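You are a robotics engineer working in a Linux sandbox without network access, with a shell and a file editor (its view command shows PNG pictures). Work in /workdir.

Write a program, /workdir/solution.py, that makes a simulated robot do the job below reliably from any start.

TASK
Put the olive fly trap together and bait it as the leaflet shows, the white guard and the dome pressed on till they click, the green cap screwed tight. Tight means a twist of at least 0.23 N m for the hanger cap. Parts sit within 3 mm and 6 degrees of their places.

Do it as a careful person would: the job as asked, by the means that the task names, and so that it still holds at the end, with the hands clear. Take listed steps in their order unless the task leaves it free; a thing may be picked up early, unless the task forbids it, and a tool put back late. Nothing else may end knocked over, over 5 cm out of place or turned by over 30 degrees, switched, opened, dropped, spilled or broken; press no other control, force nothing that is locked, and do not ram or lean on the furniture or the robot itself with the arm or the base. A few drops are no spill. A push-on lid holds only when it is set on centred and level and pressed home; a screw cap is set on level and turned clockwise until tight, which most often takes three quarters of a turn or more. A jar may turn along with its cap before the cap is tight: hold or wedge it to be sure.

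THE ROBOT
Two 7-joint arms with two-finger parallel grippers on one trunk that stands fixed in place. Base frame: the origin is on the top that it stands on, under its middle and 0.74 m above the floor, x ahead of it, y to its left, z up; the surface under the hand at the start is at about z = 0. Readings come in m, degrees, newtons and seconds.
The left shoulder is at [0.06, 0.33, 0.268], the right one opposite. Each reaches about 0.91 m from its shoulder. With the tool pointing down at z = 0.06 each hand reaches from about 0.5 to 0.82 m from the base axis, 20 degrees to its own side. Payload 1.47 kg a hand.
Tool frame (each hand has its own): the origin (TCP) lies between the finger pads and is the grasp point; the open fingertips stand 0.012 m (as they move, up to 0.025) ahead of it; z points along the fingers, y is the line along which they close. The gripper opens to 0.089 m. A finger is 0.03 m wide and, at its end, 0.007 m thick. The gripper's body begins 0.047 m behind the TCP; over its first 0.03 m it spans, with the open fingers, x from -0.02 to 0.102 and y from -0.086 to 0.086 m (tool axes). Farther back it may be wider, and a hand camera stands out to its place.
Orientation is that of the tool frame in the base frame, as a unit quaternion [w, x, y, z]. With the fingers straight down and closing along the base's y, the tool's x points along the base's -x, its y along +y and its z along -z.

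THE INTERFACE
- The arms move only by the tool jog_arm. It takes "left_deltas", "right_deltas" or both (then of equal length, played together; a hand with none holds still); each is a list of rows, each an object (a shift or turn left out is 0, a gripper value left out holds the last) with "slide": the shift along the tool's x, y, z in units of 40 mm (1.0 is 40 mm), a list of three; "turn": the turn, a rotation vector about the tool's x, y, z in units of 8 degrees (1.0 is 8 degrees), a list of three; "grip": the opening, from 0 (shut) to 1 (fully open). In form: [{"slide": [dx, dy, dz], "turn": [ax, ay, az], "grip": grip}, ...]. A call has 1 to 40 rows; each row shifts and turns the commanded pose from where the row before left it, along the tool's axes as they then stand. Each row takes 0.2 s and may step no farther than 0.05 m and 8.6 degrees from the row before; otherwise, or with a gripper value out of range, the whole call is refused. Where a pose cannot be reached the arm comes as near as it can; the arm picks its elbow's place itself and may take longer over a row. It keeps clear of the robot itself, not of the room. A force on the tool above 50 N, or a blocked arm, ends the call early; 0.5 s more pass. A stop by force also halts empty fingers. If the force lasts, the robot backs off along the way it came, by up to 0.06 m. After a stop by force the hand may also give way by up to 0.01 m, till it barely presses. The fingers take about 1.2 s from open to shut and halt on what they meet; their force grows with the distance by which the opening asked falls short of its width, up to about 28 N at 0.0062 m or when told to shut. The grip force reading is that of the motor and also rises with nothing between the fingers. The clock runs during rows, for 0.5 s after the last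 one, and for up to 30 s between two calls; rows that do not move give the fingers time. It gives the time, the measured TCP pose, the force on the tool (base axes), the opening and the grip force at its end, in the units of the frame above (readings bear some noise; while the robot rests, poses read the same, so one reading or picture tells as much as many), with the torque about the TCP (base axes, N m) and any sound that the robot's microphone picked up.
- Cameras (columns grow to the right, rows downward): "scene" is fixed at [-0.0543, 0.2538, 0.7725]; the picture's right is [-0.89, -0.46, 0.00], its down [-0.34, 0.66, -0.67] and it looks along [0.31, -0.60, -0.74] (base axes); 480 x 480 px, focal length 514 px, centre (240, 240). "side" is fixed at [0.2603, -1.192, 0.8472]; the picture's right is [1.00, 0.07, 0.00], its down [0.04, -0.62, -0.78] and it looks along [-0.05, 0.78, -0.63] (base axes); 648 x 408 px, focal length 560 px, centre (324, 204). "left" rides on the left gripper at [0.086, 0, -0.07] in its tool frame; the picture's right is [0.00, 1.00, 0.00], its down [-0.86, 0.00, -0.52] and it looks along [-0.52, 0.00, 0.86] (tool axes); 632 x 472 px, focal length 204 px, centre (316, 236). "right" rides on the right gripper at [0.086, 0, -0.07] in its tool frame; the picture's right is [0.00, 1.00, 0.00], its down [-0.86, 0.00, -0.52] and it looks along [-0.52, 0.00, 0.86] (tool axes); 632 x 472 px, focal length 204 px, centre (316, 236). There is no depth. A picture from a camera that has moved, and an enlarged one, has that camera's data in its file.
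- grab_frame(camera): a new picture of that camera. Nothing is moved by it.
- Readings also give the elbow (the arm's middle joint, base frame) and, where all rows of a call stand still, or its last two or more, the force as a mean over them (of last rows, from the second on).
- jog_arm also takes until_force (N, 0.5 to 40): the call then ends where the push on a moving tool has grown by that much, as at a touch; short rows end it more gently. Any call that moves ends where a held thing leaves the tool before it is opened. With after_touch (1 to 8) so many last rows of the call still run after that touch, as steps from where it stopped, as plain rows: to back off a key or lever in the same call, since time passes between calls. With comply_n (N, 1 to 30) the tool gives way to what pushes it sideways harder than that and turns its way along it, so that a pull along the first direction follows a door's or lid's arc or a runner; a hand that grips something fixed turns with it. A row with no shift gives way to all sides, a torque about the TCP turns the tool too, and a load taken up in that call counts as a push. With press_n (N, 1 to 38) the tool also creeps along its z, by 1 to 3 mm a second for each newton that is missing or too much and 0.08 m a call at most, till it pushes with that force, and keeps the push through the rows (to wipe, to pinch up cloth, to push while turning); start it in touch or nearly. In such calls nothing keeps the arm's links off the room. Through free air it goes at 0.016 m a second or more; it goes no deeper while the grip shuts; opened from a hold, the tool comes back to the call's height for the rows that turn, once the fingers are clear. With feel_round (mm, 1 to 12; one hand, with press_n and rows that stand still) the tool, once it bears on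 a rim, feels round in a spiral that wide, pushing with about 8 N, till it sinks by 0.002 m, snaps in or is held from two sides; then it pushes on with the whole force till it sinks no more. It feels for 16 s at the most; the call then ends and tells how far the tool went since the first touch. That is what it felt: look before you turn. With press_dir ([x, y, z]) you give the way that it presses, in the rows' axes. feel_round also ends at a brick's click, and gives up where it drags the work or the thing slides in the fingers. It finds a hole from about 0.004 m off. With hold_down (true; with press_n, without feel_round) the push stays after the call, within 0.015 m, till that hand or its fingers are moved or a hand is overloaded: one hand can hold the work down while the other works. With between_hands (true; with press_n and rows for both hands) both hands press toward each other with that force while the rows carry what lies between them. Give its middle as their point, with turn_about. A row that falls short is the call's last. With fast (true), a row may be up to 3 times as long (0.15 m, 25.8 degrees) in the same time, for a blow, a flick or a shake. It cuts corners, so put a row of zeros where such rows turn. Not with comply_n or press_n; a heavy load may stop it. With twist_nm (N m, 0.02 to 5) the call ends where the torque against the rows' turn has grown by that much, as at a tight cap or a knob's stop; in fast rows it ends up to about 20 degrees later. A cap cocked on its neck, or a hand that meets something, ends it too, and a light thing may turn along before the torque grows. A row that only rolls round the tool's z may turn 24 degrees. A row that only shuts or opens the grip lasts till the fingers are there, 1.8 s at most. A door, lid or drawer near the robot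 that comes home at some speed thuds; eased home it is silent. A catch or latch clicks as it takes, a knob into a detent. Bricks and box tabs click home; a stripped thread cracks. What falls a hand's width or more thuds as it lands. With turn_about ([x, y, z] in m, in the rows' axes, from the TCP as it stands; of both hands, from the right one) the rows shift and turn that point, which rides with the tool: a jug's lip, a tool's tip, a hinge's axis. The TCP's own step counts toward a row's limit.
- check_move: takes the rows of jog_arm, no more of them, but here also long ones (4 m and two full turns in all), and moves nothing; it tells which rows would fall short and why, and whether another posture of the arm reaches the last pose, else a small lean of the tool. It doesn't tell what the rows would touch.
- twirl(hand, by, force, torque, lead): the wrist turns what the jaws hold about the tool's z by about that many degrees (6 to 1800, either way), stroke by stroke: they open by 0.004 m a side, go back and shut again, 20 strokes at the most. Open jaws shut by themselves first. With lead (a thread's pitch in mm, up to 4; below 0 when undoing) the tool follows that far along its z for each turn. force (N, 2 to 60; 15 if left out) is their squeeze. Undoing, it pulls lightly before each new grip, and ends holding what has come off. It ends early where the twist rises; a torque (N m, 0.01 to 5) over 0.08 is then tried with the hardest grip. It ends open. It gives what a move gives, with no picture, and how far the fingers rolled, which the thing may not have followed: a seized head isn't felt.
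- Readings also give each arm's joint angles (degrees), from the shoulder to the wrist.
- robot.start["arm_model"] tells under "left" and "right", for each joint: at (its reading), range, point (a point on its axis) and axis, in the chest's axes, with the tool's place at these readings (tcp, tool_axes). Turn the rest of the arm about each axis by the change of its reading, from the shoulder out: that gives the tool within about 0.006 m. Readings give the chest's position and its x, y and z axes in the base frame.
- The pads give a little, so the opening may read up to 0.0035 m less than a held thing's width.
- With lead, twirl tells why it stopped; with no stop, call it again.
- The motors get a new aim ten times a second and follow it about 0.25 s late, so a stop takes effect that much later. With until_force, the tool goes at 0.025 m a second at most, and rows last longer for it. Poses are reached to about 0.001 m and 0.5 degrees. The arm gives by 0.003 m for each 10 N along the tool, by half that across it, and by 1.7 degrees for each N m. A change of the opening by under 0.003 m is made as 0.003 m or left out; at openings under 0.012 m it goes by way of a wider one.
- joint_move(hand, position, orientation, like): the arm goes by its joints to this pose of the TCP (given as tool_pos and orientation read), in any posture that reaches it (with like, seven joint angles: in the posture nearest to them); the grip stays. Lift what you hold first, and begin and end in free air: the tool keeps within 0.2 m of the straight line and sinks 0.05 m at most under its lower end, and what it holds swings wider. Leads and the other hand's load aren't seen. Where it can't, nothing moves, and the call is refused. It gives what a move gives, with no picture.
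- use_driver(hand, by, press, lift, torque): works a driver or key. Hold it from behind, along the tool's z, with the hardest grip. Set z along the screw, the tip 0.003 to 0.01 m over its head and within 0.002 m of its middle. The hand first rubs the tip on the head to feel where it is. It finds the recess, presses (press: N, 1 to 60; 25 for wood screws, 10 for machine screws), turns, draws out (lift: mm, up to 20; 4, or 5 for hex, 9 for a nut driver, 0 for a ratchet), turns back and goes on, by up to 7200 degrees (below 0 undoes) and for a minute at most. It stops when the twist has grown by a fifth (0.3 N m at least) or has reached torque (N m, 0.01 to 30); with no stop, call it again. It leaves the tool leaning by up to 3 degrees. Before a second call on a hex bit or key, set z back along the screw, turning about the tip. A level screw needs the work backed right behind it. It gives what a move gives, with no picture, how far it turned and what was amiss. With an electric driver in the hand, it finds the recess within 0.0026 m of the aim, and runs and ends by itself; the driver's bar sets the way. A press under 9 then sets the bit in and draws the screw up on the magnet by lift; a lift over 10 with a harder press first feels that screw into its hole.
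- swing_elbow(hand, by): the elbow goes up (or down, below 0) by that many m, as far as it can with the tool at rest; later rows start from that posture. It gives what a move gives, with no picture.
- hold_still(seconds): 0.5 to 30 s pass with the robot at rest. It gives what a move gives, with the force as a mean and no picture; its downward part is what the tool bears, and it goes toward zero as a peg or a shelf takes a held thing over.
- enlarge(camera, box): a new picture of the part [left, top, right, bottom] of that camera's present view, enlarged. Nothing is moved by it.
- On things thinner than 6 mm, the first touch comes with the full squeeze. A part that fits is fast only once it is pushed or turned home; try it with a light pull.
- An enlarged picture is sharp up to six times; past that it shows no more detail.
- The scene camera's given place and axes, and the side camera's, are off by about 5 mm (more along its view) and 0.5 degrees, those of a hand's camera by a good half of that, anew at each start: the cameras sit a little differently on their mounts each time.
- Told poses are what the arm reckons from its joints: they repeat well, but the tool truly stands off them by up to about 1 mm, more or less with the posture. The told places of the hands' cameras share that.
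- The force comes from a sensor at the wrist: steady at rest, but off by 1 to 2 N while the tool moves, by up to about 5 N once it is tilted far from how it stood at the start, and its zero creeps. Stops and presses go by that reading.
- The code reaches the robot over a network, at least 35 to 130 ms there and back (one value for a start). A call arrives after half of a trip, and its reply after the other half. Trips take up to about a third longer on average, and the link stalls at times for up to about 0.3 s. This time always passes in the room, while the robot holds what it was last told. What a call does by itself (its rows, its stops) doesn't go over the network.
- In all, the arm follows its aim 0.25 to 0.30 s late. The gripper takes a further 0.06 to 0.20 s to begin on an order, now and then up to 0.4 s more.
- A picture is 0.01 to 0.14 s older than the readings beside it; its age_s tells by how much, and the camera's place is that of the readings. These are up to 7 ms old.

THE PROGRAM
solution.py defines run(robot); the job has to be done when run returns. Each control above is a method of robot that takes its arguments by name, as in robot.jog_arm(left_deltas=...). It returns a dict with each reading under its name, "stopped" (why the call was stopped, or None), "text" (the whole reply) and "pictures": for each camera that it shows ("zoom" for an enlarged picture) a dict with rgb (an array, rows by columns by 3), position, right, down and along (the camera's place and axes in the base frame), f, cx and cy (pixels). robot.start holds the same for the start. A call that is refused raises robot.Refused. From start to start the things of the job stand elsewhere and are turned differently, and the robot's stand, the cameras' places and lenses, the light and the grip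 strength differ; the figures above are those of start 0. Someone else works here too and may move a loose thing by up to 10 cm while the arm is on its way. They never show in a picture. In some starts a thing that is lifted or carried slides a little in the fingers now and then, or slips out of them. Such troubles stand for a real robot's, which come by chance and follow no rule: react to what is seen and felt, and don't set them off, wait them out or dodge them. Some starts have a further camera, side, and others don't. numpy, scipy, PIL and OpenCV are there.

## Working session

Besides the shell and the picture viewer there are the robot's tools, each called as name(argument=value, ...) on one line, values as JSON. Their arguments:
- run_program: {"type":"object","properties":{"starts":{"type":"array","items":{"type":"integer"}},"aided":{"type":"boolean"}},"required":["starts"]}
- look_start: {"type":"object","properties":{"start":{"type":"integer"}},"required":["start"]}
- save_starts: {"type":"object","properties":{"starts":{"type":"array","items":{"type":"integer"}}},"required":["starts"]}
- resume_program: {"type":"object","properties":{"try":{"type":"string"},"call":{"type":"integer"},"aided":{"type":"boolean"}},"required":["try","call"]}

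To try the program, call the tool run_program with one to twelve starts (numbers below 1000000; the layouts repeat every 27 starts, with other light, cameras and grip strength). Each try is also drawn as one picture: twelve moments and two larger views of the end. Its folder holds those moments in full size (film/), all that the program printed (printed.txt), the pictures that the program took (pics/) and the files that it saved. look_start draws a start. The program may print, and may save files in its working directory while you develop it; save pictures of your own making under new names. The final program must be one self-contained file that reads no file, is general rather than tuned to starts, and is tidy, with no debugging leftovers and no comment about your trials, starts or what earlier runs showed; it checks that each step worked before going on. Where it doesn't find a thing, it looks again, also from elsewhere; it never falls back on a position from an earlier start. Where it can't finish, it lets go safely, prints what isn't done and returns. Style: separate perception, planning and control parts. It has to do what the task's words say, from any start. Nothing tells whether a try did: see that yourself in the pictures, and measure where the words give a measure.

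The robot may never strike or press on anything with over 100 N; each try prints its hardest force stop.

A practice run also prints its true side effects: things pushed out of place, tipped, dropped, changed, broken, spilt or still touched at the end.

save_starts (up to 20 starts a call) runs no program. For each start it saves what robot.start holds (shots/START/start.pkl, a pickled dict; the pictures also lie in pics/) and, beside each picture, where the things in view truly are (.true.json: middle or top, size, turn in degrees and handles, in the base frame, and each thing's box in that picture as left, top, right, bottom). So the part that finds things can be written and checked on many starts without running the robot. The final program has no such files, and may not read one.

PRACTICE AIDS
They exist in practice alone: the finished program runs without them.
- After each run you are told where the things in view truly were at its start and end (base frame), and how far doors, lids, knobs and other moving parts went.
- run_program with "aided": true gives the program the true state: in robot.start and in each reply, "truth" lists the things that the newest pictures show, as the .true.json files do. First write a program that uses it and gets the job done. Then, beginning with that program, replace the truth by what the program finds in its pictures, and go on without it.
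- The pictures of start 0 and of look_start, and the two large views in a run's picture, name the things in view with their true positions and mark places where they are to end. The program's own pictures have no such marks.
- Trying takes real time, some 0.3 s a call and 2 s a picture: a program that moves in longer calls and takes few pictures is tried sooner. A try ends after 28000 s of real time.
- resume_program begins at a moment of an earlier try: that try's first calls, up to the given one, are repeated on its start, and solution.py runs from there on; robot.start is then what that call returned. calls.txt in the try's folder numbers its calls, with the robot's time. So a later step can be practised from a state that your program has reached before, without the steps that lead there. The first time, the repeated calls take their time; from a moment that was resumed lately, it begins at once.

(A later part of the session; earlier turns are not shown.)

run_program(starts=[14,15,16,17,18,19,20,21,22,23,24,25])

```text
start 14: the program ran to its end; ended at 422 s after 303 calls; force stops 0; side effects: none; picture: runs/052_start14/film.png
truly, at the start (base frame, m): fly trap base middle [0.341, -0.122, 0.021], turned 60.0 degrees; bait tablet middle [0.227, -0.203, 0.01], turned 15.0 degrees; bait tablet middle [0.19, 0.147, 0.01], turned -10.0 degrees; lure cage middle [0.122, -0.086, 0.024], turned -5.0 degrees; scent lure middle [0.226, -0.053, 0.026], turned 34.0 degrees; bee guard middle [0.354, 0.127, 0.007], turned 40.0 degrees; trap dome middle [0.326, -0.333, 0.054], turned -173.0 degrees; hanger cap middle [0.262, -0.54, 0.025], turned -106.0 degrees; fly trap leaflet middle [0.566, -0.132, 0.133], turned -90.0 degrees; right harvest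 box middle [0.54, -0.59, 0.038], turned -88.0 degrees; left harvest box middle [0.54, 0.29, 0.038], turned -92.0 degrees
truly, at the end (base frame, m): fly trap base middle [0.352, -0.132, 0.021], turned -18.0 degrees; bait tablet middle [0.314, -0.12, 0.014], turned -94.0 degrees; bait tablet middle [0.391, -0.144, 0.014], turned -102.0 degrees; lure cage middle [0.351, -0.132, 0.128], turned -143.0 degrees; scent lure middle [0.352, -0.132, 0.134], turned -46.0 degrees; bee guard middle [0.352, -0.132, 0.04], turned 22.0 degrees; trap dome middle [0.352, -0.132, 0.084], turned 169.0 degrees; hanger cap middle [0.352, -0.132, 0.159], turned -4.0 degrees
The cap took a twist of 0.36 N m.
The trap is put together and baited.

start 15: the program ran to its end; ended at 561 s after 402 calls; force stops 0; side effects: none; picture: runs/052_start15/film.png
truly, at the start (base frame, m): fly trap base middle [0.269, -0.264, 0.021], turned -87.0 degrees; bait tablet middle [0.259, -0.102, 0.01], turned -160.0 degrees; bait tablet middle [0.157, -0.153, 0.01], turned 31.0 degrees; lure cage middle [0.387, -0.145, 0.024], turned -26.0 degrees; scent lure middle [0.085, 0.01, 0.026], turned 105.0 degrees; bee guard middle [0.147, -0.241, 0.007], turned -49.0 degrees; trap dome middle [0.26, -0.445, 0.054], turned -111.0 degrees; hanger cap middle [0.092, -0.54, 0.025], turned 125.0 degrees; fly trap leaflet middle [0.577, -0.247, 0.133], turned -92.0 degrees; left harvest box middle [0.59, 0.19, 0.038], turned -92.0 degrees
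truly, at the end (base frame, m): fly trap base middle [0.361, 0.076, 0.021], turned -145.0 degrees; bait tablet middle [0.328, 0.053, 0.014], turned 58.0 degrees; bait tablet middle [0.393, 0.099, 0.014], turned -111.0 degrees; lure cage middle [0.36, 0.076, 0.128], turned -54.0 degrees; scent lure middle [0.36, 0.076, 0.134], turned 30.0 degrees; bee guard middle [0.361, 0.076, 0.04], turned -103.0 degrees; trap dome middle [0.361, 0.076, 0.084], turned -108.0 degrees; hanger cap middle [0.361, 0.076, 0.159], turned 158.0 degrees; filter head middle [0.32, 0.753, 0.015], turned 0.0 degrees; drain plate middle [0.15, 0.839, 0.006], turned 0.0 degrees; feed plate middle [0.33, 0.839, 0.006], turned 0.0 degrees
tablet: it slipped out of the fingers
hanger cap: it slipped out of the fingers
The cap took a twist of 0.38 N m.
The trap is put together and baited.

start 16: the program ran to its end; ended at 535 s after 416 calls; force stops 0; side effects: none; picture: runs/052_start16/film.png
truly, at the start (base frame, m): fly trap base middle [0.279, 0.217, 0.021], turned -96.0 degrees; bait tablet middle [0.199, 0.502, 0.01], turned 64.0 degrees; bait tablet middle [0.168, 0.151, 0.01], turned 119.0 degrees; lure cage middle [0.392, 0.362, 0.024], turned -7.0 degrees; scent lure middle [0.168, 0.216, 0.026], turned -101.0 degrees; bee guard middle [0.375, 0.004, 0.007], turned -3.0 degrees; trap dome middle [0.244, 0.026, 0.054], turned -109.0 degrees; hanger cap middle [0.407, 0.196, 0.025], turned -164.0 degrees; fly trap leaflet middle [0.564, 0.178, 0.133], turned -91.0 degrees; left harvest box middle [0.59, 0.64, 0.038], turned -92.0 degrees; right harvest box middle [0.59, -0.24, 0.038], turned -88.0 degrees
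truly, at the end (base frame, m): fly trap base middle [0.298, 0.221, 0.021], turned 143.0 degrees; bait tablet middle [0.331, 0.198, 0.014], turned 123.0 degrees; bait tablet middle [0.266, 0.246, 0.014], turned 36.0 degrees; lure cage middle [0.298, 0.221, 0.128], turned -162.0 degrees; scent lure middle [0.299, 0.221, 0.134], turned 162.0 degrees; bee guard middle [0.298, 0.221, 0.04], turned -94.0 degrees; trap dome middle [0.298, 0.221, 0.084], turned 113.0 degrees; hanger cap middle [0.298, 0.221, 0.159], turned -102.0 degrees
tablet: it slipped out of the fingers
The cap took a twist of 0.30 N m.
The trap is put together and baited.

start 17: the program ran to its end; ended at 478 s after 336 calls; force stops 0; side effects: none; picture: runs/052_start17/film.png
truly, at the start (base frame, m): fly trap base middle [0.231, -0.282, 0.021], turned 161.0 degrees; bait tablet middle [0.298, -0.162, 0.01], turned 70.0 degrees; bait tablet middle [0.145, 0.013, 0.01], turned 37.0 degrees; lure cage middle [0.099, -0.128, 0.024], turned -153.0 degrees; scent lure middle [0.356, -0.165, 0.026], turned 176.0 degrees; bee guard middle [0.216, 0.023, 0.007], turned 122.0 degrees; trap dome middle [0.067, -0.502, 0.054], turned -130.0 degrees; hanger cap middle [0.305, -0.527, 0.025], turned 167.0 degrees; fly trap leaflet middle [0.527, -0.23, 0.133], turned -88.0 degrees; right harvest box middle [0.54, -0.69, 0.038], turned -88.0 degrees; left harvest box middle [0.54, 0.19, 0.038], turned -92.0 degrees
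truly, at the end (base frame, m): fly trap base middle [0.294, 0.179, 0.021], turned 113.0 degrees; bait tablet middle [0.31, 0.143, 0.014], turned 4.0 degrees; bait tablet middle [0.277, 0.216, 0.014], turned -77.0 degrees; lure cage middle [0.295, 0.179, 0.128], turned 116.0 degrees; scent lure middle [0.294, 0.178, 0.134], turned 157.0 degrees; bee guard middle [0.294, 0.179, 0.04], turned -30.0 degrees; trap dome middle [0.294, 0.179, 0.084], turned -132.0 degrees; hanger cap middle [0.294, 0.179, 0.159], turned 32.0 degrees
The cap took a twist of 0.35 N m.
The trap is put together and baited.

start 18: the program ran to its end; ended at 519 s after 398 calls; force stops 0; side effects: none; picture: runs/052_start18/film.png
truly, at the start (base frame, m): fly trap base middle [0.181, -0.042, 0.021], turned 86.0 degrees; bait tablet middle [0.078, -0.058, 0.01], turned 119.0 degrees; bait tablet middle [0.154, 0.201, 0.01], turned -170.0 degrees; lure cage middle [0.231, 0.123, 0.024], turned -147.0 degrees; scent lure middle [0.389, 0.154, 0.026], turned -106.0 degrees; bee guard middle [0.371, -0.039, 0.007], turned 136.0 degrees; trap dome middle [0.344, -0.164, 0.054], turned 5.0 degrees; hanger cap middle [0.197, -0.229, 0.025], turned -111.0 degrees; fly trap leaflet middle [0.581, 0.028, 0.133], turned -90.0 degrees
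truly, at the end (base frame, m): fly trap base middle [0.229, -0.055, 0.021], turned 26.0 degrees; bait tablet middle [0.266, -0.036, 0.014], turned 128.0 degrees; bait tablet middle [0.193, -0.072, 0.014], turned -159.0 degrees; lure cage middle [0.23, -0.054, 0.128], turned 117.0 degrees; scent lure middle [0.229, -0.053, 0.134], turned 143.0 degrees; bee guard middle [0.229, -0.055, 0.04], turned 77.0 degrees; trap dome middle [0.229, -0.055, 0.084], turned -9.0 degrees; hanger cap middle [0.229, -0.055, 0.159], turned 29.0 degrees
tablet: things are not where they were
The cap took a twist of 0.36 N m.
The trap is put together and baited.

start 19: the program ran to its end; ended at 517 s after 360 calls; force stops 0; side effects: none; picture: runs/052_start19/film.png
truly, at the start (base frame, m): fly trap base middle [0.097, -0.181, 0.021], turned 30.0 degrees; bait tablet middle [0.098, -0.411, 0.01], turned -89.0 degrees; bait tablet middle [0.262, -0.017, 0.01], turned 29.0 degrees; lure cage middle [0.351, -0.162, 0.024], turned 16.0 degrees; scent lure middle [0.106, 0.115, 0.026], turned 49.0 degrees; bee guard middle [0.305, -0.244, 0.007], turned -14.0 degrees; trap dome middle [0.233, -0.389, 0.054], turned -94.0 degrees; hanger cap middle [0.306, -0.534, 0.025], turned -96.0 degrees; fly trap leaflet middle [0.543, -0.191, 0.133], turned -96.0 degrees; left harvest box middle [0.54, 0.24, 0.038], turned -92.0 degrees
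truly, at the end (base frame, m): fly trap base middle [0.266, 0.142, 0.021], turned -3.0 degrees; bait tablet middle [0.226, 0.145, 0.014], turned -107.0 degrees; bait tablet middle [0.306, 0.141, 0.014], turned -104.0 degrees; lure cage middle [0.267, 0.142, 0.128], turned 12.0 degrees; scent lure middle [0.267, 0.143, 0.134], turned 18.0 degrees; bee guard middle [0.266, 0.142, 0.04], turned -47.0 degrees; trap dome middle [0.266, 0.142, 0.084], turned -112.0 degrees; hanger cap middle [0.266, 0.142, 0.159], turned 112.0 degrees; filter head middle [0.27, 0.803, 0.015], turned 0.0 degrees; drain plate middle [0.1, 0.889, 0.006], turned 0.0 degrees; feed plate middle [0.28, 0.889, 0.006], turned 0.0 degrees
tablet: it is not where it was
The cap took a twist of 0.34 N m.
The trap is put together and baited.

start 20: the program ran to its end; ended at 476 s after 352 calls; force stops 0; side effects: none; picture: runs/052_start20/film.png
truly, at the start (base frame, m): fly trap base middle [0.258, 0.141, 0.021], turned -42.0 degrees; bait tablet middle [0.389, 0.295, 0.01], turned 109.0 degrees; bait tablet middle [0.274, 0.466, 0.01], turned -139.0 degrees; lure cage middle [0.127, 0.26, 0.024], turned 111.0 degrees; scent lure middle [0.396, 0.167, 0.026], turned 70.0 degrees; bee guard middle [0.253, 0.293, 0.007], turned -176.0 degrees; trap dome middle [0.163, -0.054, 0.054], turned -100.0 degrees; hanger cap middle [0.318, -0.192, 0.025], turned 75.0 degrees; right harvest box middle [0.59, -0.34, 0.038], turned -88.0 degrees; left harvest box middle [0.59, 0.54, 0.038], turned -92.0 degrees
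truly, at the end (base frame, m): fly trap base middle [0.27, 0.141, 0.021], turned -87.0 degrees; bait tablet middle [0.272, 0.1, 0.014], turned 7.0 degrees; bait tablet middle [0.267, 0.181, 0.014], turned 105.0 degrees; lure cage middle [0.27, 0.14, 0.128], turned 139.0 degrees; scent lure middle [0.27, 0.14, 0.134], turned -66.0 degrees; bee guard middle [0.27, 0.141, 0.04], turned 109.0 degrees; trap dome middle [0.27, 0.141, 0.084], turned 140.0 degrees; hanger cap middle [0.27, 0.141, 0.159], turned -108.0 degrees
The cap took a twist of 0.36 N m.
The trap is put together and baited.

start 21: the program ran to its end; ended at 459 s after 367 calls; force stops 0; side effects: none; picture: runs/052_start21/film.png
truly, at the start (base frame, m): fly trap base middle [0.148, 0.1, 0.021], turned -161.0 degrees; bait tablet middle [0.211, -0.032, 0.01], turned -5.0 degrees; bait tablet middle [0.333, 0.328, 0.01], turned -162.0 degrees; lure cage middle [0.294, 0.237, 0.024], turned -79.0 degrees; scent lure middle [0.353, -0.053, 0.026], turned -131.0 degrees; bee guard middle [0.29, 0.062, 0.007], turned -111.0 degrees; trap dome middle [0.229, -0.146, 0.054], turned 84.0 degrees; hanger cap middle [0.391, -0.244, 0.025], turned 179.0 degrees; fly trap leaflet middle [0.559, -0.018, 0.133], turned -87.0 degrees; left harvest box middle [0.59, 0.44, 0.038], turned -92.0 degrees
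truly, at the end (base frame, m): fly trap base middle [0.15, 0.092, 0.021], turned 174.0 degrees; bait tablet middle [0.191, 0.089, 0.014], turned -116.0 degrees; bait tablet middle [0.111, 0.096, 0.014], turned 135.0 degrees; lure cage middle [0.151, 0.093, 0.128], turned -148.0 degrees; scent lure middle [0.152, 0.093, 0.134], turned 178.0 degrees; bee guard middle [0.15, 0.092, 0.04], turned 164.0 degrees; trap dome middle [0.15, 0.092, 0.084], turned 14.0 degrees; hanger cap middle [0.15, 0.092, 0.159], turned 2.0 degrees
The cap took a twist of 0.33 N m.
The trap is put together and baited.

start 22: the program ran to its end; ended at 411 s after 316 calls; force stops 0; side effects: none; picture: runs/052_start22/film.png
truly, at the start (base frame, m): fly trap base middle [0.299, -0.153, 0.021], turned 92.0 degrees; bait tablet middle [0.349, -0.271, 0.01], turned -122.0 degrees; bait tablet middle [0.234, -0.029, 0.01], turned -110.0 degrees; lure cage middle [0.407, -0.237, 0.024], turned -179.0 degrees; scent lure middle [0.156, -0.008, 0.026], turned -33.0 degrees; bee guard middle [0.15, -0.097, 0.007], turned 71.0 degrees; trap dome middle [0.212, -0.41, 0.054], turned 120.0 degrees; hanger cap middle [0.153, -0.232, 0.025], turned -107.0 degrees; right harvest box middle [0.59, -0.64, 0.038], turned -88.0 degrees; fly trap leaflet middle [0.555, -0.2, 0.133], turned -86.0 degrees
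truly, at the end (base frame, m): fly trap base middle [0.306, -0.167, 0.021], turned 37.0 degrees; bait tablet middle [0.275, -0.192, 0.014], turned 95.0 degrees; bait tablet middle [0.338, -0.142, 0.014], turned 164.0 degrees; lure cage middle [0.307, -0.166, 0.128], turned 143.0 degrees; scent lure middle [0.305, -0.167, 0.134], turned -139.0 degrees; bee guard middle [0.306, -0.167, 0.04], turned 92.0 degrees; trap dome middle [0.306, -0.167, 0.084], turned 126.0 degrees; hanger cap middle [0.306, -0.167, 0.159], turned -105.0 degrees
dome: it is not where it was
The cap took a twist of 0.36 N m.
The trap is put together and baited.

start 23: the program ran to its end; ended at 450 s after 335 calls; force stops 0; side effects: none; picture: runs/052_start23/film.png
truly, at the start (base frame, m): fly trap base middle [0.304, -0.126, 0.021], turned -10.0 degrees; bait tablet middle [0.172, -0.352, 0.01], turned -63.0 degrees; bait tablet middle [0.409, -0.079, 0.01], turned 159.0 degrees; lure cage middle [0.329, -0.28, 0.024], turned -70.0 degrees; scent lure middle [0.165, -0.086, 0.026], turned -112.0 degrees; bee guard middle [0.108, 0.02, 0.007], turned -20.0 degrees; trap dome middle [0.33, -0.454, 0.054], turned 2.0 degrees; hanger cap middle [0.255, -0.298, 0.025], turned 110.0 degrees; fly trap leaflet middle [0.553, -0.275, 0.133], turned -87.0 degrees; left harvest box middle [0.59, 0.19, 0.038], turned -92.0 degrees; right harvest box middle [0.59, -0.69, 0.038], turned -88.0 degrees
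truly, at the end (base frame, m): fly trap base middle [0.31, -0.136, 0.021], turned -163.0 degrees; bait tablet middle [0.349, -0.124, 0.014], turned -164.0 degrees; bait tablet middle [0.272, -0.148, 0.014], turned -36.0 degrees; lure cage middle [0.311, -0.136, 0.128], turned 61.0 degrees; scent lure middle [0.311, -0.137, 0.134], turned 73.0 degrees; bee guard middle [0.31, -0.136, 0.04], turned -143.0 degrees; trap dome middle [0.31, -0.136, 0.084], turned 180.0 degrees; hanger cap middle [0.31, -0.136, 0.159], turned 179.0 degrees; filter head middle [0.32, 0.753, 0.015], turned 0.0 degrees; drain plate middle [0.15, 0.839, 0.006], turned 0.0 degrees; feed plate middle [0.33, 0.839, 0.006], turned 0.0 degrees
The cap took a twist of 0.37 N m.
The trap is put together and baited.

start 24: the program ran to its end; ended at 458 s after 315 calls; force stops 0; side effects: none; picture: runs/052_start24/film.png
truly, at the start (base frame, m): fly trap base middle [0.258, 0.094, 0.021], turned 79.0 degrees; bait tablet middle [0.394, 0.407, 0.01], turned -57.0 degrees; bait tablet middle [0.327, 0.307, 0.01], turned -60.0 degrees; lure cage middle [0.096, 0.092, 0.024], turned 4.0 degrees; scent lure middle [0.176, 0.259, 0.026], turned 177.0 degrees; bee guard middle [0.392, 0.005, 0.007], turned -70.0 degrees; trap dome middle [0.171, -0.096, 0.054], turned 119.0 degrees; hanger cap middle [0.321, -0.099, 0.025], turned 177.0 degrees; fly trap leaflet middle [0.595, 0.112, 0.133], turned -93.0 degrees; left harvest box middle [0.59, 0.54, 0.038], turned -92.0 degrees
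truly, at the end (base frame, m): fly trap base middle [0.271, 0.085, 0.021], turned 16.0 degrees; bait tablet middle [0.31, 0.097, 0.014], turned -175.0 degrees; bait tablet middle [0.233, 0.073, 0.014], turned -41.0 degrees; lure cage middle [0.272, 0.085, 0.128], turned -135.0 degrees; bee guard middle [0.271, 0.085, 0.04], turned -118.0 degrees; trap dome middle [0.271, 0.085, 0.084], turned 12.0 degrees; hanger cap middle [0.271, 0.085, 0.159], turned -122.0 degrees
The cap took a twist of 0.35 N m.
The trap is put together and baited.

start 25: the program ran to its end; ended at 538 s after 394 calls; force stops 0; side effects: none; picture: runs/052_start25/film.png
truly, at the start (base frame, m): fly trap base middle [0.038, 0.146, 0.021], turned 9.0 degrees; bait tablet middle [0.331, 0.297, 0.01], turned 177.0 degrees; bait tablet middle [0.185, 0.345, 0.01], turned -137.0 degrees; lure cage middle [0.253, 0.441, 0.024], turned 167.0 degrees; scent lure middle [0.354, 0.208, 0.026], turned 152.0 degrees; bee guard middle [0.176, 0.279, 0.007], turned 19.0 degrees; trap dome middle [0.239, -0.107, 0.054], turned 102.0 degrees; hanger cap middle [0.205, 0.172, 0.025], turned 51.0 degrees; fly trap leaflet middle [0.5, 0.08, 0.133], turned -88.0 degrees; left harvest box middle [0.49, 0.54, 0.038], turned -92.0 degrees
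truly, at the end (base frame, m): fly trap base middle [0.284, 0.077, 0.021], turned -117.0 degrees; bait tablet middle [0.267, 0.041, 0.014], turned -22.0 degrees; bait tablet middle [0.302, 0.113, 0.014], turned 165.0 degrees; lure cage middle [0.284, 0.078, 0.128], turned -22.0 degrees; scent lure middle [0.284, 0.078, 0.134], turned -92.0 degrees; bee guard middle [0.284, 0.077, 0.04], turned 43.0 degrees; trap dome middle [0.284, 0.077, 0.084], turned -99.0 degrees; hanger cap middle [0.284, 0.077, 0.159], turned 157.0 degrees
tablet: it is not where it was
tablet: the arm fell short
The cap took a twist of 0.35 N m.
The trap is put together and baited.
```

View /workdir/runs/052_start24/film.png

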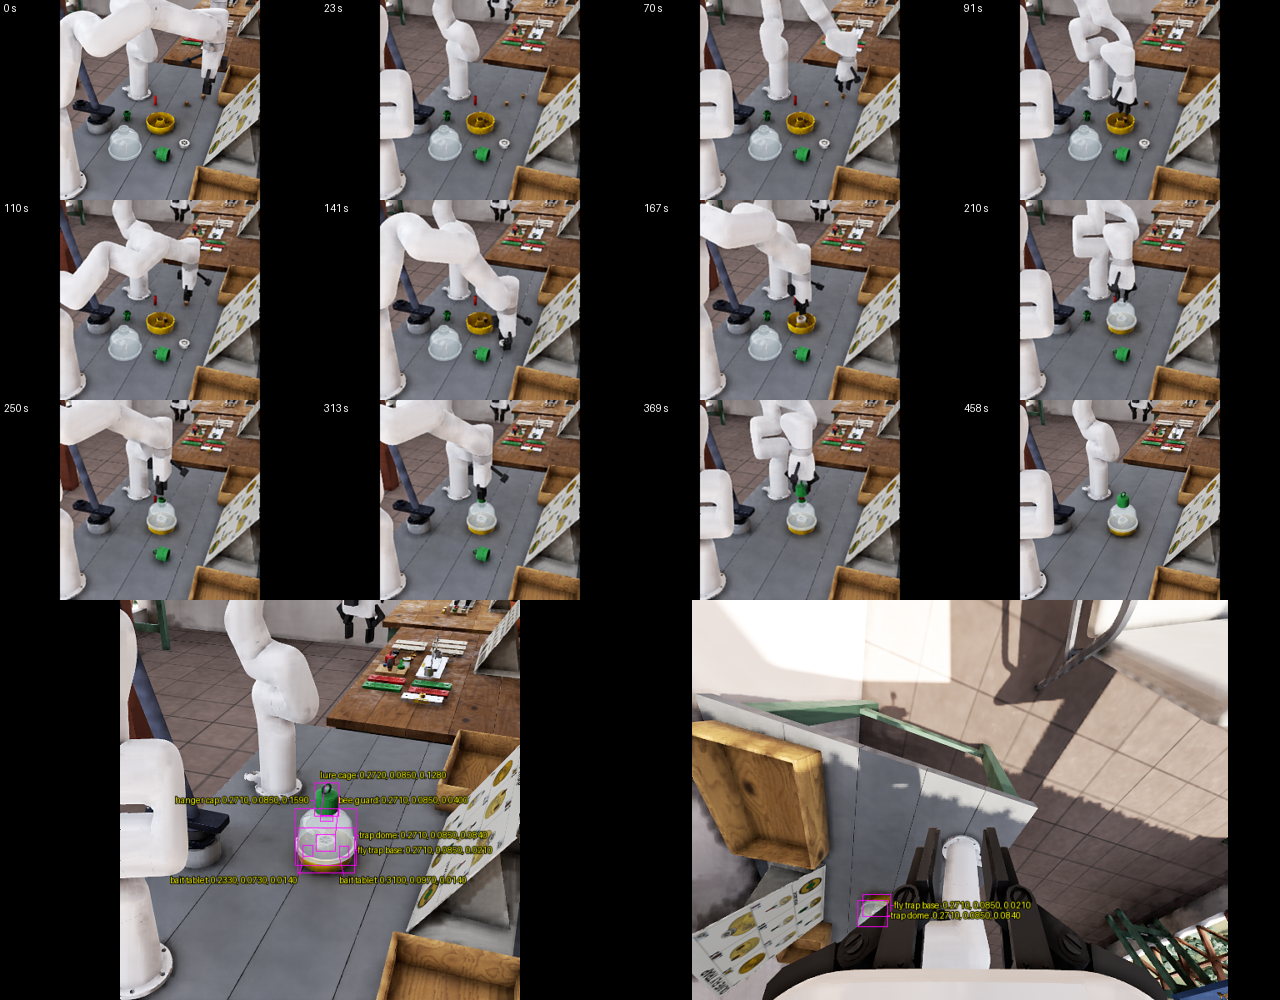

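```bash
cd /workdir && ls runs/052_start24 runs/052_start24/film; ls runs/052_start24/pics | grep png | tail -20 | tr '\n' ' '; tail -5 runs/052_start24/calls.txt | cut -c1-250
```

```text
runs/052_start24:
calls.txt
film
film.png
pics
printed.txt
solution.py

runs/052_start24/film:
00_0s.png
01_23s.png
02_70s.png
03_91s.png
04_110s.png
05_141s.png
06_167s.png
07_210s.png
08_250s.png
09_313s.png
10_369s.png
11_458s.png
200_zoom.png 208_left.png 211_zoom.png 218_zoom.png 234_right.png 237_zoom.png 240_zoom.png 247_zoom.png 248_zoom.png 257_zoom.png 265_left.png 268_zoom.png 271_zoom.png 277_zoom.png 289_left.png 291_zoom.png 294_zoom.png 301_zoom.png 302_zoom.png 350_zoom.png 311 452.6 s jog_arm
312 452.7 s enlarge
313 453.0 s check_move
314 454.1 s jog_arm
315 457.5 s joint_move
```

```bash
cd /workdir && python - <<'E'
import cv2,numpy as np
ims=[cv2.resize(cv2.imread(f'runs/052_start24/pics/{n}_zoom.png'),(500,374)) for n in (257,302,350)]
cv2.imwrite('v/a.png',np.hstack(ims))
E
```

```text
(no output)
```

View /workdir/v/a.png

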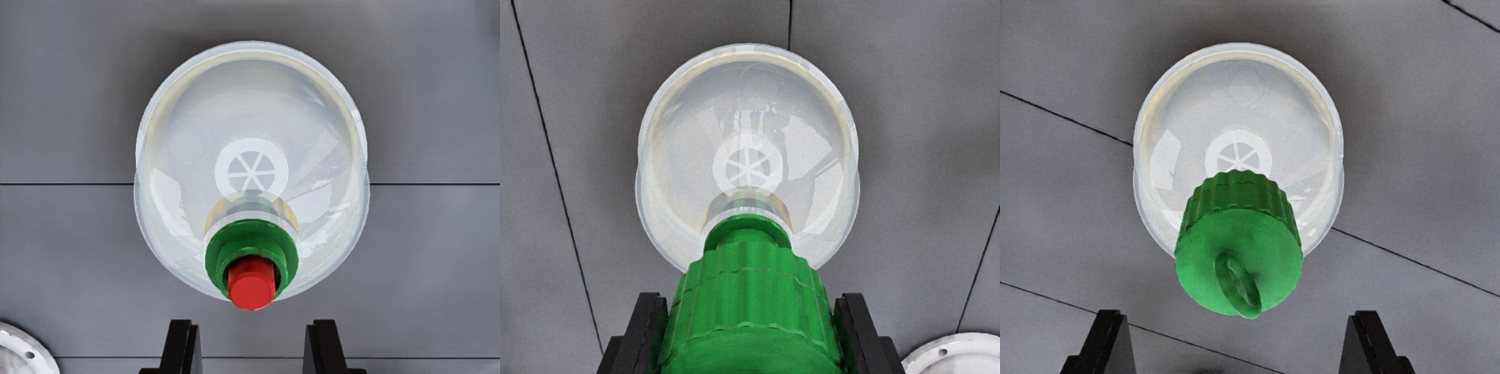

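run_program(starts=[26,41,42,43,44,45,46,47,48,49,50,52])

```text
start 26: the program ran to its end; ended at 481 s after 368 calls; force stops 0; side effects: none; picture: runs/053_start26/film.png
truly, at the start (base frame, m): fly trap base middle [0.134, -0.191, 0.021], turned 76.0 degrees; bait tablet middle [0.324, -0.094, 0.01], turned -39.0 degrees; bait tablet middle [0.295, -0.195, 0.01], turned 27.0 degrees; lure cage middle [-0.005, -0.112, 0.024], turned 119.0 degrees; scent lure middle [0.3, -0.143, 0.026], turned -1.0 degrees; bee guard middle [0.269, 0.074, 0.007], turned 65.0 degrees; trap dome middle [0.231, -0.455, 0.054], turned 6.0 degrees; hanger cap middle [0.054, -0.486, 0.025], turned 65.0 degrees; fly trap leaflet middle [0.497, -0.24, 0.133], turned -99.0 degrees; right harvest box middle [0.54, -0.69, 0.038], turned -88.0 degrees
truly, at the end (base frame, m): fly trap base middle [0.199, -0.07, 0.021], turned 12.0 degrees; bait tablet middle [0.238, -0.061, 0.014], turned -112.0 degrees; bait tablet middle [0.159, -0.079, 0.014], turned -36.0 degrees; lure cage middle [0.198, -0.07, 0.128], turned 79.0 degrees; scent lure middle [0.198, -0.069, 0.134], turned -122.0 degrees; bee guard middle [0.199, -0.07, 0.04], turned 0.0 degrees; trap dome middle [0.199, -0.07, 0.084], turned 31.0 degrees; hanger cap middle [0.199, -0.07, 0.159], turned 17.0 degrees
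tablet: things are not where they were
lure cage: things are not where they were
lure cage: it slipped out of the fingers
hanger cap: it slipped out of the fingers
The cap took a twist of 0.37 N m.
The trap is put together and baited.

start 41: the program ran to its end; ended at 514 s after 392 calls; force stops 0; side effects: none; picture: runs/053_start41/film.png
truly, at the start (base frame, m): fly trap base middle [0.341, -0.122, 0.021], turned 60.0 degrees; bait tablet middle [0.227, -0.203, 0.01], turned 15.0 degrees; bait tablet middle [0.19, 0.146, 0.01], turned -10.0 degrees; lure cage middle [0.122, -0.086, 0.024], turned -5.0 degrees; scent lure middle [0.226, -0.053, 0.026], turned 34.0 degrees; bee guard middle [0.354, 0.127, 0.007], turned 40.0 degrees; trap dome middle [0.326, -0.333, 0.054], turned -173.0 degrees; hanger cap middle [0.262, -0.54, 0.025], turned -106.0 degrees; fly trap leaflet middle [0.566, -0.132, 0.133], turned -90.0 degrees; left harvest box middle [0.54, 0.29, 0.038], turned -92.0 degrees
truly, at the end (base frame, m): fly trap base middle [0.35, -0.134, 0.021], turned 4.0 degrees; bait tablet middle [0.309, -0.137, 0.014], turned -71.0 degrees; bait tablet middle [0.391, -0.131, 0.014], turned -87.0 degrees; lure cage middle [0.35, -0.134, 0.128], turned 22.0 degrees; scent lure middle [0.348, -0.134, 0.134], turned -7.0 degrees; bee guard middle [0.35, -0.134, 0.04], turned -18.0 degrees; trap dome middle [0.35, -0.134, 0.084], turned 131.0 degrees; hanger cap middle [0.35, -0.134, 0.158], turned -13.0 degrees
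lure cage: it slipped out of the fingers
hanger cap: it slipped out of the fingers
The cap took a twist of 0.36 N m.
The trap is put together and baited.

start 42: the program ran to its end; ended at 577 s after 443 calls; force stops 0; side effects: none; picture: runs/053_start42/film.png
truly, at the start (base frame, m): fly trap base middle [0.269, -0.264, 0.021], turned -87.0 degrees; bait tablet middle [0.259, -0.102, 0.01], turned -160.0 degrees; bait tablet middle [0.157, -0.153, 0.01], turned 31.0 degrees; lure cage middle [0.387, -0.145, 0.024], turned -26.0 degrees; scent lure middle [0.085, 0.01, 0.026], turned 105.0 degrees; bee guard middle [0.147, -0.241, 0.007], turned -49.0 degrees; trap dome middle [0.26, -0.445, 0.054], turned -111.0 degrees; hanger cap middle [0.092, -0.54, 0.025], turned 125.0 degrees; fly trap leaflet middle [0.577, -0.247, 0.133], turned -92.0 degrees; left harvest box middle [0.59, 0.19, 0.038], turned -92.0 degrees
truly, at the end (base frame, m): fly trap base middle [0.326, 0.164, 0.021], turned -122.0 degrees; bait tablet middle [0.305, 0.13, 0.014], turned 83.0 degrees; bait tablet middle [0.347, 0.199, 0.014], turned -91.0 degrees; lure cage middle [0.326, 0.164, 0.128], turned -31.0 degrees; scent lure middle [0.327, 0.164, 0.134], turned 2.0 degrees; bee guard middle [0.326, 0.164, 0.04], turned 51.0 degrees; trap dome middle [0.326, 0.164, 0.084], turned -131.0 degrees; hanger cap middle [0.326, 0.164, 0.159], turned -90.0 degrees
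tablet: it slipped out of the fingers
tablet: it is not where it was
The cap took a twist of 0.36 N m.
The trap is put together and baited.

start 43: the program ran to its end; ended at 498 s after 365 calls; force stops 0; side effects: none; picture: runs/053_start43/film.png
truly, at the start (base frame, m): fly trap base middle [0.279, 0.217, 0.021], turned -96.0 degrees; bait tablet middle [0.199, 0.502, 0.01], turned 64.0 degrees; bait tablet middle [0.168, 0.151, 0.01], turned 119.0 degrees; lure cage middle [0.392, 0.363, 0.024], turned -7.0 degrees; scent lure middle [0.168, 0.216, 0.026], turned -101.0 degrees; bee guard middle [0.375, 0.004, 0.007], turned -3.0 degrees; trap dome middle [0.244, 0.026, 0.054], turned -109.0 degrees; hanger cap middle [0.407, 0.196, 0.025], turned -164.0 degrees; fly trap leaflet middle [0.564, 0.178, 0.133], turned -91.0 degrees; left harvest box middle [0.59, 0.64, 0.038], turned -92.0 degrees; right harvest box middle [0.59, -0.24, 0.038], turned -88.0 degrees
truly, at the end (base frame, m): fly trap base middle [0.294, 0.226, 0.021], turned 104.0 degrees; bait tablet middle [0.284, 0.264, 0.014], turned -162.0 degrees; bait tablet middle [0.305, 0.187, 0.014], turned -110.0 degrees; lure cage middle [0.294, 0.226, 0.128], turned 116.0 degrees; scent lure middle [0.293, 0.227, 0.134], turned 129.0 degrees; bee guard middle [0.294, 0.226, 0.04], turned 137.0 degrees; trap dome middle [0.294, 0.226, 0.084], turned -164.0 degrees; hanger cap middle [0.294, 0.226, 0.159], turned 146.0 degrees
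tablet: it slipped out of the fingers
The cap took a twist of 0.35 N m.
The trap is put together and baited.

start 44: the program ran to its end; ended at 496 s after 366 calls; force stops 0; side effects: none; picture: runs/053_start44/film.png
truly, at the start (base frame, m): fly trap base middle [0.231, -0.282, 0.021], turned 161.0 degrees; bait tablet middle [0.298, -0.162, 0.01], turned 70.0 degrees; bait tablet middle [0.145, 0.013, 0.01], turned 37.0 degrees; lure cage middle [0.099, -0.128, 0.024], turned -153.0 degrees; scent lure middle [0.356, -0.165, 0.026], turned 176.0 degrees; bee guard middle [0.216, 0.023, 0.007], turned 122.0 degrees; trap dome middle [0.067, -0.502, 0.054], turned -130.0 degrees; hanger cap middle [0.305, -0.527, 0.025], turned 167.0 degrees; fly trap leaflet middle [0.527, -0.23, 0.133], turned -88.0 degrees; left harvest box middle [0.54, 0.19, 0.038], turned -92.0 degrees; right harvest box middle [0.54, -0.69, 0.038], turned -88.0 degrees
truly, at the end (base frame, m): fly trap base middle [0.293, 0.192, 0.021], turned 124.0 degrees; bait tablet middle [0.315, 0.159, 0.014], turned 11.0 degrees; bait tablet middle [0.27, 0.226, 0.014], turned -180.0 degrees; lure cage middle [0.292, 0.192, 0.128], turned 126.0 degrees; scent lure middle [0.292, 0.193, 0.134], turned 171.0 degrees; bee guard middle [0.293, 0.192, 0.04], turned 88.0 degrees; trap dome middle [0.293, 0.192, 0.084], turned -3.0 degrees; hanger cap middle [0.293, 0.192, 0.159], turned 88.0 degrees; drain plate middle [0.1, 0.839, 0.006], turned 0.0 degrees
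tablet: it slipped out of the fingers
The cap took a twist of 0.35 N m.
The trap is put together and baited.

start 45: the program ran to its end; ended at 476 s after 353 calls; force stops 0; side effects: none; picture: runs/053_start45/film.png
truly, at the start (base frame, m): fly trap base middle [0.181, -0.042, 0.021], turned 86.0 degrees; bait tablet middle [0.078, -0.058, 0.01], turned 119.0 degrees; bait tablet middle [0.154, 0.201, 0.01], turned -170.0 degrees; lure cage middle [0.231, 0.123, 0.024], turned -147.0 degrees; scent lure middle [0.389, 0.154, 0.026], turned -106.0 degrees; bee guard middle [0.371, -0.039, 0.007], turned 136.0 degrees; trap dome middle [0.344, -0.164, 0.054], turned 5.0 degrees; hanger cap middle [0.197, -0.229, 0.025], turned -111.0 degrees; fly trap leaflet middle [0.581, 0.028, 0.133], turned -90.0 degrees; left harvest box middle [0.59, 0.44, 0.038], turned -92.0 degrees
truly, at the end (base frame, m): fly trap base middle [0.183, -0.054, 0.021], turned -19.0 degrees; bait tablet middle [0.144, -0.042, 0.014], turned 85.0 degrees; bait tablet middle [0.222, -0.067, 0.014], turned 157.0 degrees; lure cage middle [0.183, -0.055, 0.128], turned 137.0 degrees; scent lure middle [0.184, -0.056, 0.134], turned 162.0 degrees; bee guard middle [0.183, -0.054, 0.04], turned 28.0 degrees; trap dome middle [0.183, -0.054, 0.084], turned -114.0 degrees; hanger cap middle [0.183, -0.054, 0.159], turned -82.0 degrees
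The cap took a twist of 0.44 N m.
The trap is put together and baited.

start 46: the program ran to its end; ended at 540 s after 373 calls; force stops 0; side effects: none; picture: runs/053_start46/film.png
truly, at the start (base frame, m): fly trap base middle [0.097, -0.181, 0.021], turned 30.0 degrees; bait tablet middle [0.098, -0.411, 0.01], turned -89.0 degrees; bait tablet middle [0.262, -0.017, 0.01], turned 29.0 degrees; lure cage middle [0.351, -0.162, 0.024], turned 16.0 degrees; scent lure middle [0.106, 0.115, 0.026], turned 49.0 degrees; bee guard middle [0.305, -0.244, 0.007], turned -14.0 degrees; trap dome middle [0.233, -0.389, 0.054], turned -94.0 degrees; hanger cap middle [0.306, -0.534, 0.025], turned -96.0 degrees; fly trap leaflet middle [0.543, -0.191, 0.133], turned -96.0 degrees; left harvest box middle [0.54, 0.24, 0.038], turned -92.0 degrees
truly, at the end (base frame, m): fly trap base middle [0.226, 0.139, 0.021], turned -32.0 degrees; bait tablet middle [0.19, 0.16, 0.014], turned -134.0 degrees; bait tablet middle [0.26, 0.118, 0.014], turned -127.0 degrees; lure cage middle [0.225, 0.139, 0.128], turned -15.0 degrees; scent lure middle [0.224, 0.139, 0.134], turned 16.0 degrees; bee guard middle [0.226, 0.139, 0.04], turned 29.0 degrees; trap dome middle [0.226, 0.139, 0.084], turned -112.0 degrees; hanger cap middle [0.226, 0.139, 0.158], turned 180.0 degrees; drain plate middle [0.1, 0.889, 0.006], turned 0.0 degrees
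lure cage: it is not where it was
lure cage: things are not where they were
hanger cap: the cap is not between the fingers
hanger cap: the trap is not where it was
The cap took a twist of 0.38 N m.
The trap is put together and baited.

start 47: the program ran to its end; ended at 560 s after 405 calls; force stops 0; side effects: none; picture: runs/053_start47/film.png
truly, at the start (base frame, m): fly trap base middle [0.258, 0.141, 0.021], turned -42.0 degrees; bait tablet middle [0.389, 0.295, 0.01], turned 109.0 degrees; bait tablet middle [0.274, 0.466, 0.01], turned -139.0 degrees; lure cage middle [0.127, 0.26, 0.024], turned 111.0 degrees; scent lure middle [0.396, 0.167, 0.026], turned 70.0 degrees; bee guard middle [0.253, 0.293, 0.007], turned -176.0 degrees; trap dome middle [0.163, -0.054, 0.054], turned -100.0 degrees; hanger cap middle [0.318, -0.192, 0.025], turned 75.0 degrees; right harvest box middle [0.59, -0.34, 0.038], turned -88.0 degrees; left harvest box middle [0.59, 0.54, 0.038], turned -92.0 degrees
truly, at the end (base frame, m): fly trap base middle [0.266, 0.159, 0.021], turned -93.0 degrees; bait tablet middle [0.267, 0.199, 0.014], turned 149.0 degrees; bait tablet middle [0.263, 0.119, 0.014], turned 166.0 degrees; lure cage middle [0.265, 0.159, 0.128], turned 163.0 degrees; scent lure middle [0.263, 0.16, 0.134], turned -74.0 degrees; bee guard middle [0.266, 0.159, 0.04], turned -153.0 degrees; trap dome middle [0.266, 0.159, 0.084], turned 117.0 degrees; hanger cap middle [0.266, 0.159, 0.159], turned -113.0 degrees
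hanger cap: it slipped out of the fingers
The cap took a twist of 0.37 N m.
The trap is put together and baited.

start 48: the program ran to its end; ended at 453 s after 376 calls; force stops 0; side effects: none; picture: runs/053_start48/film.png
truly, at the start (base frame, m): fly trap base middle [0.148, 0.1, 0.021], turned -161.0 degrees; bait tablet middle [0.211, -0.032, 0.01], turned -5.0 degrees; bait tablet middle [0.333, 0.328, 0.01], turned -162.0 degrees; lure cage middle [0.294, 0.237, 0.024], turned -79.0 degrees; scent lure middle [0.353, -0.053, 0.026], turned -131.0 degrees; bee guard middle [0.29, 0.062, 0.007], turned -111.0 degrees; trap dome middle [0.229, -0.146, 0.054], turned 84.0 degrees; hanger cap middle [0.391, -0.244, 0.025], turned 179.0 degrees; fly trap leaflet middle [0.559, -0.018, 0.133], turned -87.0 degrees; left harvest box middle [0.59, 0.44, 0.038], turned -92.0 degrees
truly, at the end (base frame, m): fly trap base middle [0.155, 0.086, 0.021], turned 119.0 degrees; bait tablet middle [0.175, 0.052, 0.014], turned -171.0 degrees; bait tablet middle [0.135, 0.122, 0.014], turned 79.0 degrees; lure cage middle [0.155, 0.086, 0.128], turned 123.0 degrees; scent lure middle [0.154, 0.086, 0.134], turned 145.0 degrees; bee guard middle [0.155, 0.086, 0.04], turned 124.0 degrees; trap dome middle [0.155, 0.086, 0.084], turned 19.0 degrees; hanger cap middle [0.155, 0.086, 0.159], turned -5.0 degrees
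The cap took a twist of 0.36 N m.
The trap is put together and baited.

start 49: the program ran to its end; ended at 436 s after 331 calls; force stops 0; side effects: none; picture: runs/053_start49/film.png
truly, at the start (base frame, m): fly trap base middle [0.299, -0.153, 0.021], turned 92.0 degrees; bait tablet middle [0.349, -0.271, 0.01], turned -122.0 degrees; bait tablet middle [0.234, -0.029, 0.01], turned -110.0 degrees; lure cage middle [0.407, -0.237, 0.024], turned -179.0 degrees; scent lure middle [0.156, -0.008, 0.026], turned -33.0 degrees; bee guard middle [0.15, -0.097, 0.007], turned 71.0 degrees; trap dome middle [0.212, -0.41, 0.054], turned 120.0 degrees; hanger cap middle [0.153, -0.232, 0.025], turned -107.0 degrees; fly trap leaflet middle [0.555, -0.2, 0.133], turned -86.0 degrees; left harvest box middle [0.59, 0.24, 0.038], turned -92.0 degrees
truly, at the end (base frame, m): fly trap base middle [0.309, -0.173, 0.021], turned 37.0 degrees; bait tablet middle [0.278, -0.197, 0.014], turned 95.0 degrees; bait tablet middle [0.341, -0.148, 0.014], turned 161.0 degrees; lure cage middle [0.309, -0.172, 0.128], turned 124.0 degrees; scent lure middle [0.309, -0.173, 0.134], turned -136.0 degrees; bee guard middle [0.309, -0.173, 0.04], turned 90.0 degrees; trap dome middle [0.309, -0.173, 0.084], turned 65.0 degrees; hanger cap middle [0.309, -0.173, 0.159], turned -134.0 degrees; filter head middle [0.32, 0.803, 0.015], turned 0.0 degrees; drain plate middle [0.15, 0.889, 0.006], turned 0.0 degrees; feed plate middle [0.33, 0.889, 0.006], turned 0.0 degrees
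The cap took a twist of 0.42 N m.
The trap is put together and baited.

start 50: the program ran to its end; ended at 483 s after 358 calls; force stops 0; side effects: none; picture: runs/053_start50/film.png
truly, at the start (base frame, m): fly trap base middle [0.304, -0.126, 0.021], turned -10.0 degrees; bait tablet middle [0.172, -0.352, 0.01], turned -63.0 degrees; bait tablet middle [0.409, -0.079, 0.01], turned 159.0 degrees; lure cage middle [0.329, -0.28, 0.024], turned -70.0 degrees; scent lure middle [0.165, -0.086, 0.026], turned -112.0 degrees; bee guard middle [0.108, 0.02, 0.007], turned -20.0 degrees; trap dome middle [0.33, -0.454, 0.054], turned 2.0 degrees; hanger cap middle [0.255, -0.298, 0.025], turned 110.0 degrees; fly trap leaflet middle [0.553, -0.275, 0.133], turned -87.0 degrees; right harvest box middle [0.59, -0.69, 0.038], turned -88.0 degrees; left harvest box middle [0.59, 0.19, 0.038], turned -92.0 degrees
truly, at the end (base frame, m): fly trap base middle [0.313, -0.134, 0.021], turned -49.0 degrees; bait tablet middle [0.286, -0.104, 0.014], turned -53.0 degrees; bait tablet middle [0.339, -0.164, 0.014], turned 80.0 degrees; lure cage middle [0.312, -0.134, 0.128], turned -107.0 degrees; scent lure middle [0.312, -0.133, 0.134], turned 179.0 degrees; bee guard middle [0.313, -0.134, 0.04], turned -29.0 degrees; trap dome middle [0.313, -0.134, 0.084], turned -66.0 degrees; hanger cap middle [0.313, -0.134, 0.159], turned -78.0 degrees
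lure cage: it is not where it was
The cap took a twist of 0.42 N m.
The trap is put together and baited.

start 52: the program ran to its end; ended at 527 s after 377 calls; force stops 0; side effects: none; picture: runs/053_start52/film.png
truly, at the start (base frame, m): fly trap base middle [0.038, 0.146, 0.021], turned 9.0 degrees; bait tablet middle [0.331, 0.297, 0.01], turned 177.0 degrees; bait tablet middle [0.185, 0.345, 0.01], turned -137.0 degrees; lure cage middle [0.253, 0.441, 0.024], turned 167.0 degrees; scent lure middle [0.354, 0.208, 0.026], turned 152.0 degrees; bee guard middle [0.176, 0.279, 0.007], turned 19.0 degrees; trap dome middle [0.239, -0.107, 0.054], turned 102.0 degrees; hanger cap middle [0.205, 0.172, 0.025], turned 51.0 degrees; fly trap leaflet middle [0.5, 0.08, 0.133], turned -88.0 degrees; left harvest box middle [0.49, 0.54, 0.038], turned -92.0 degrees
truly, at the end (base frame, m): fly trap base middle [0.293, 0.079, 0.021], turned -84.0 degrees; bait tablet middle [0.298, 0.04, 0.014], turned -42.0 degrees; bait tablet middle [0.287, 0.12, 0.014], turned -162.0 degrees; lure cage middle [0.292, 0.08, 0.128], turned 12.0 degrees; scent lure middle [0.293, 0.079, 0.134], turned -64.0 degrees; bee guard middle [0.293, 0.079, 0.04], turned 76.0 degrees; trap dome middle [0.293, 0.079, 0.084], turned 39.0 degrees; hanger cap middle [0.293, 0.079, 0.159], turned 79.0 degrees
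The cap took a twist of 0.32 N m.
The trap is put together and baited.
```

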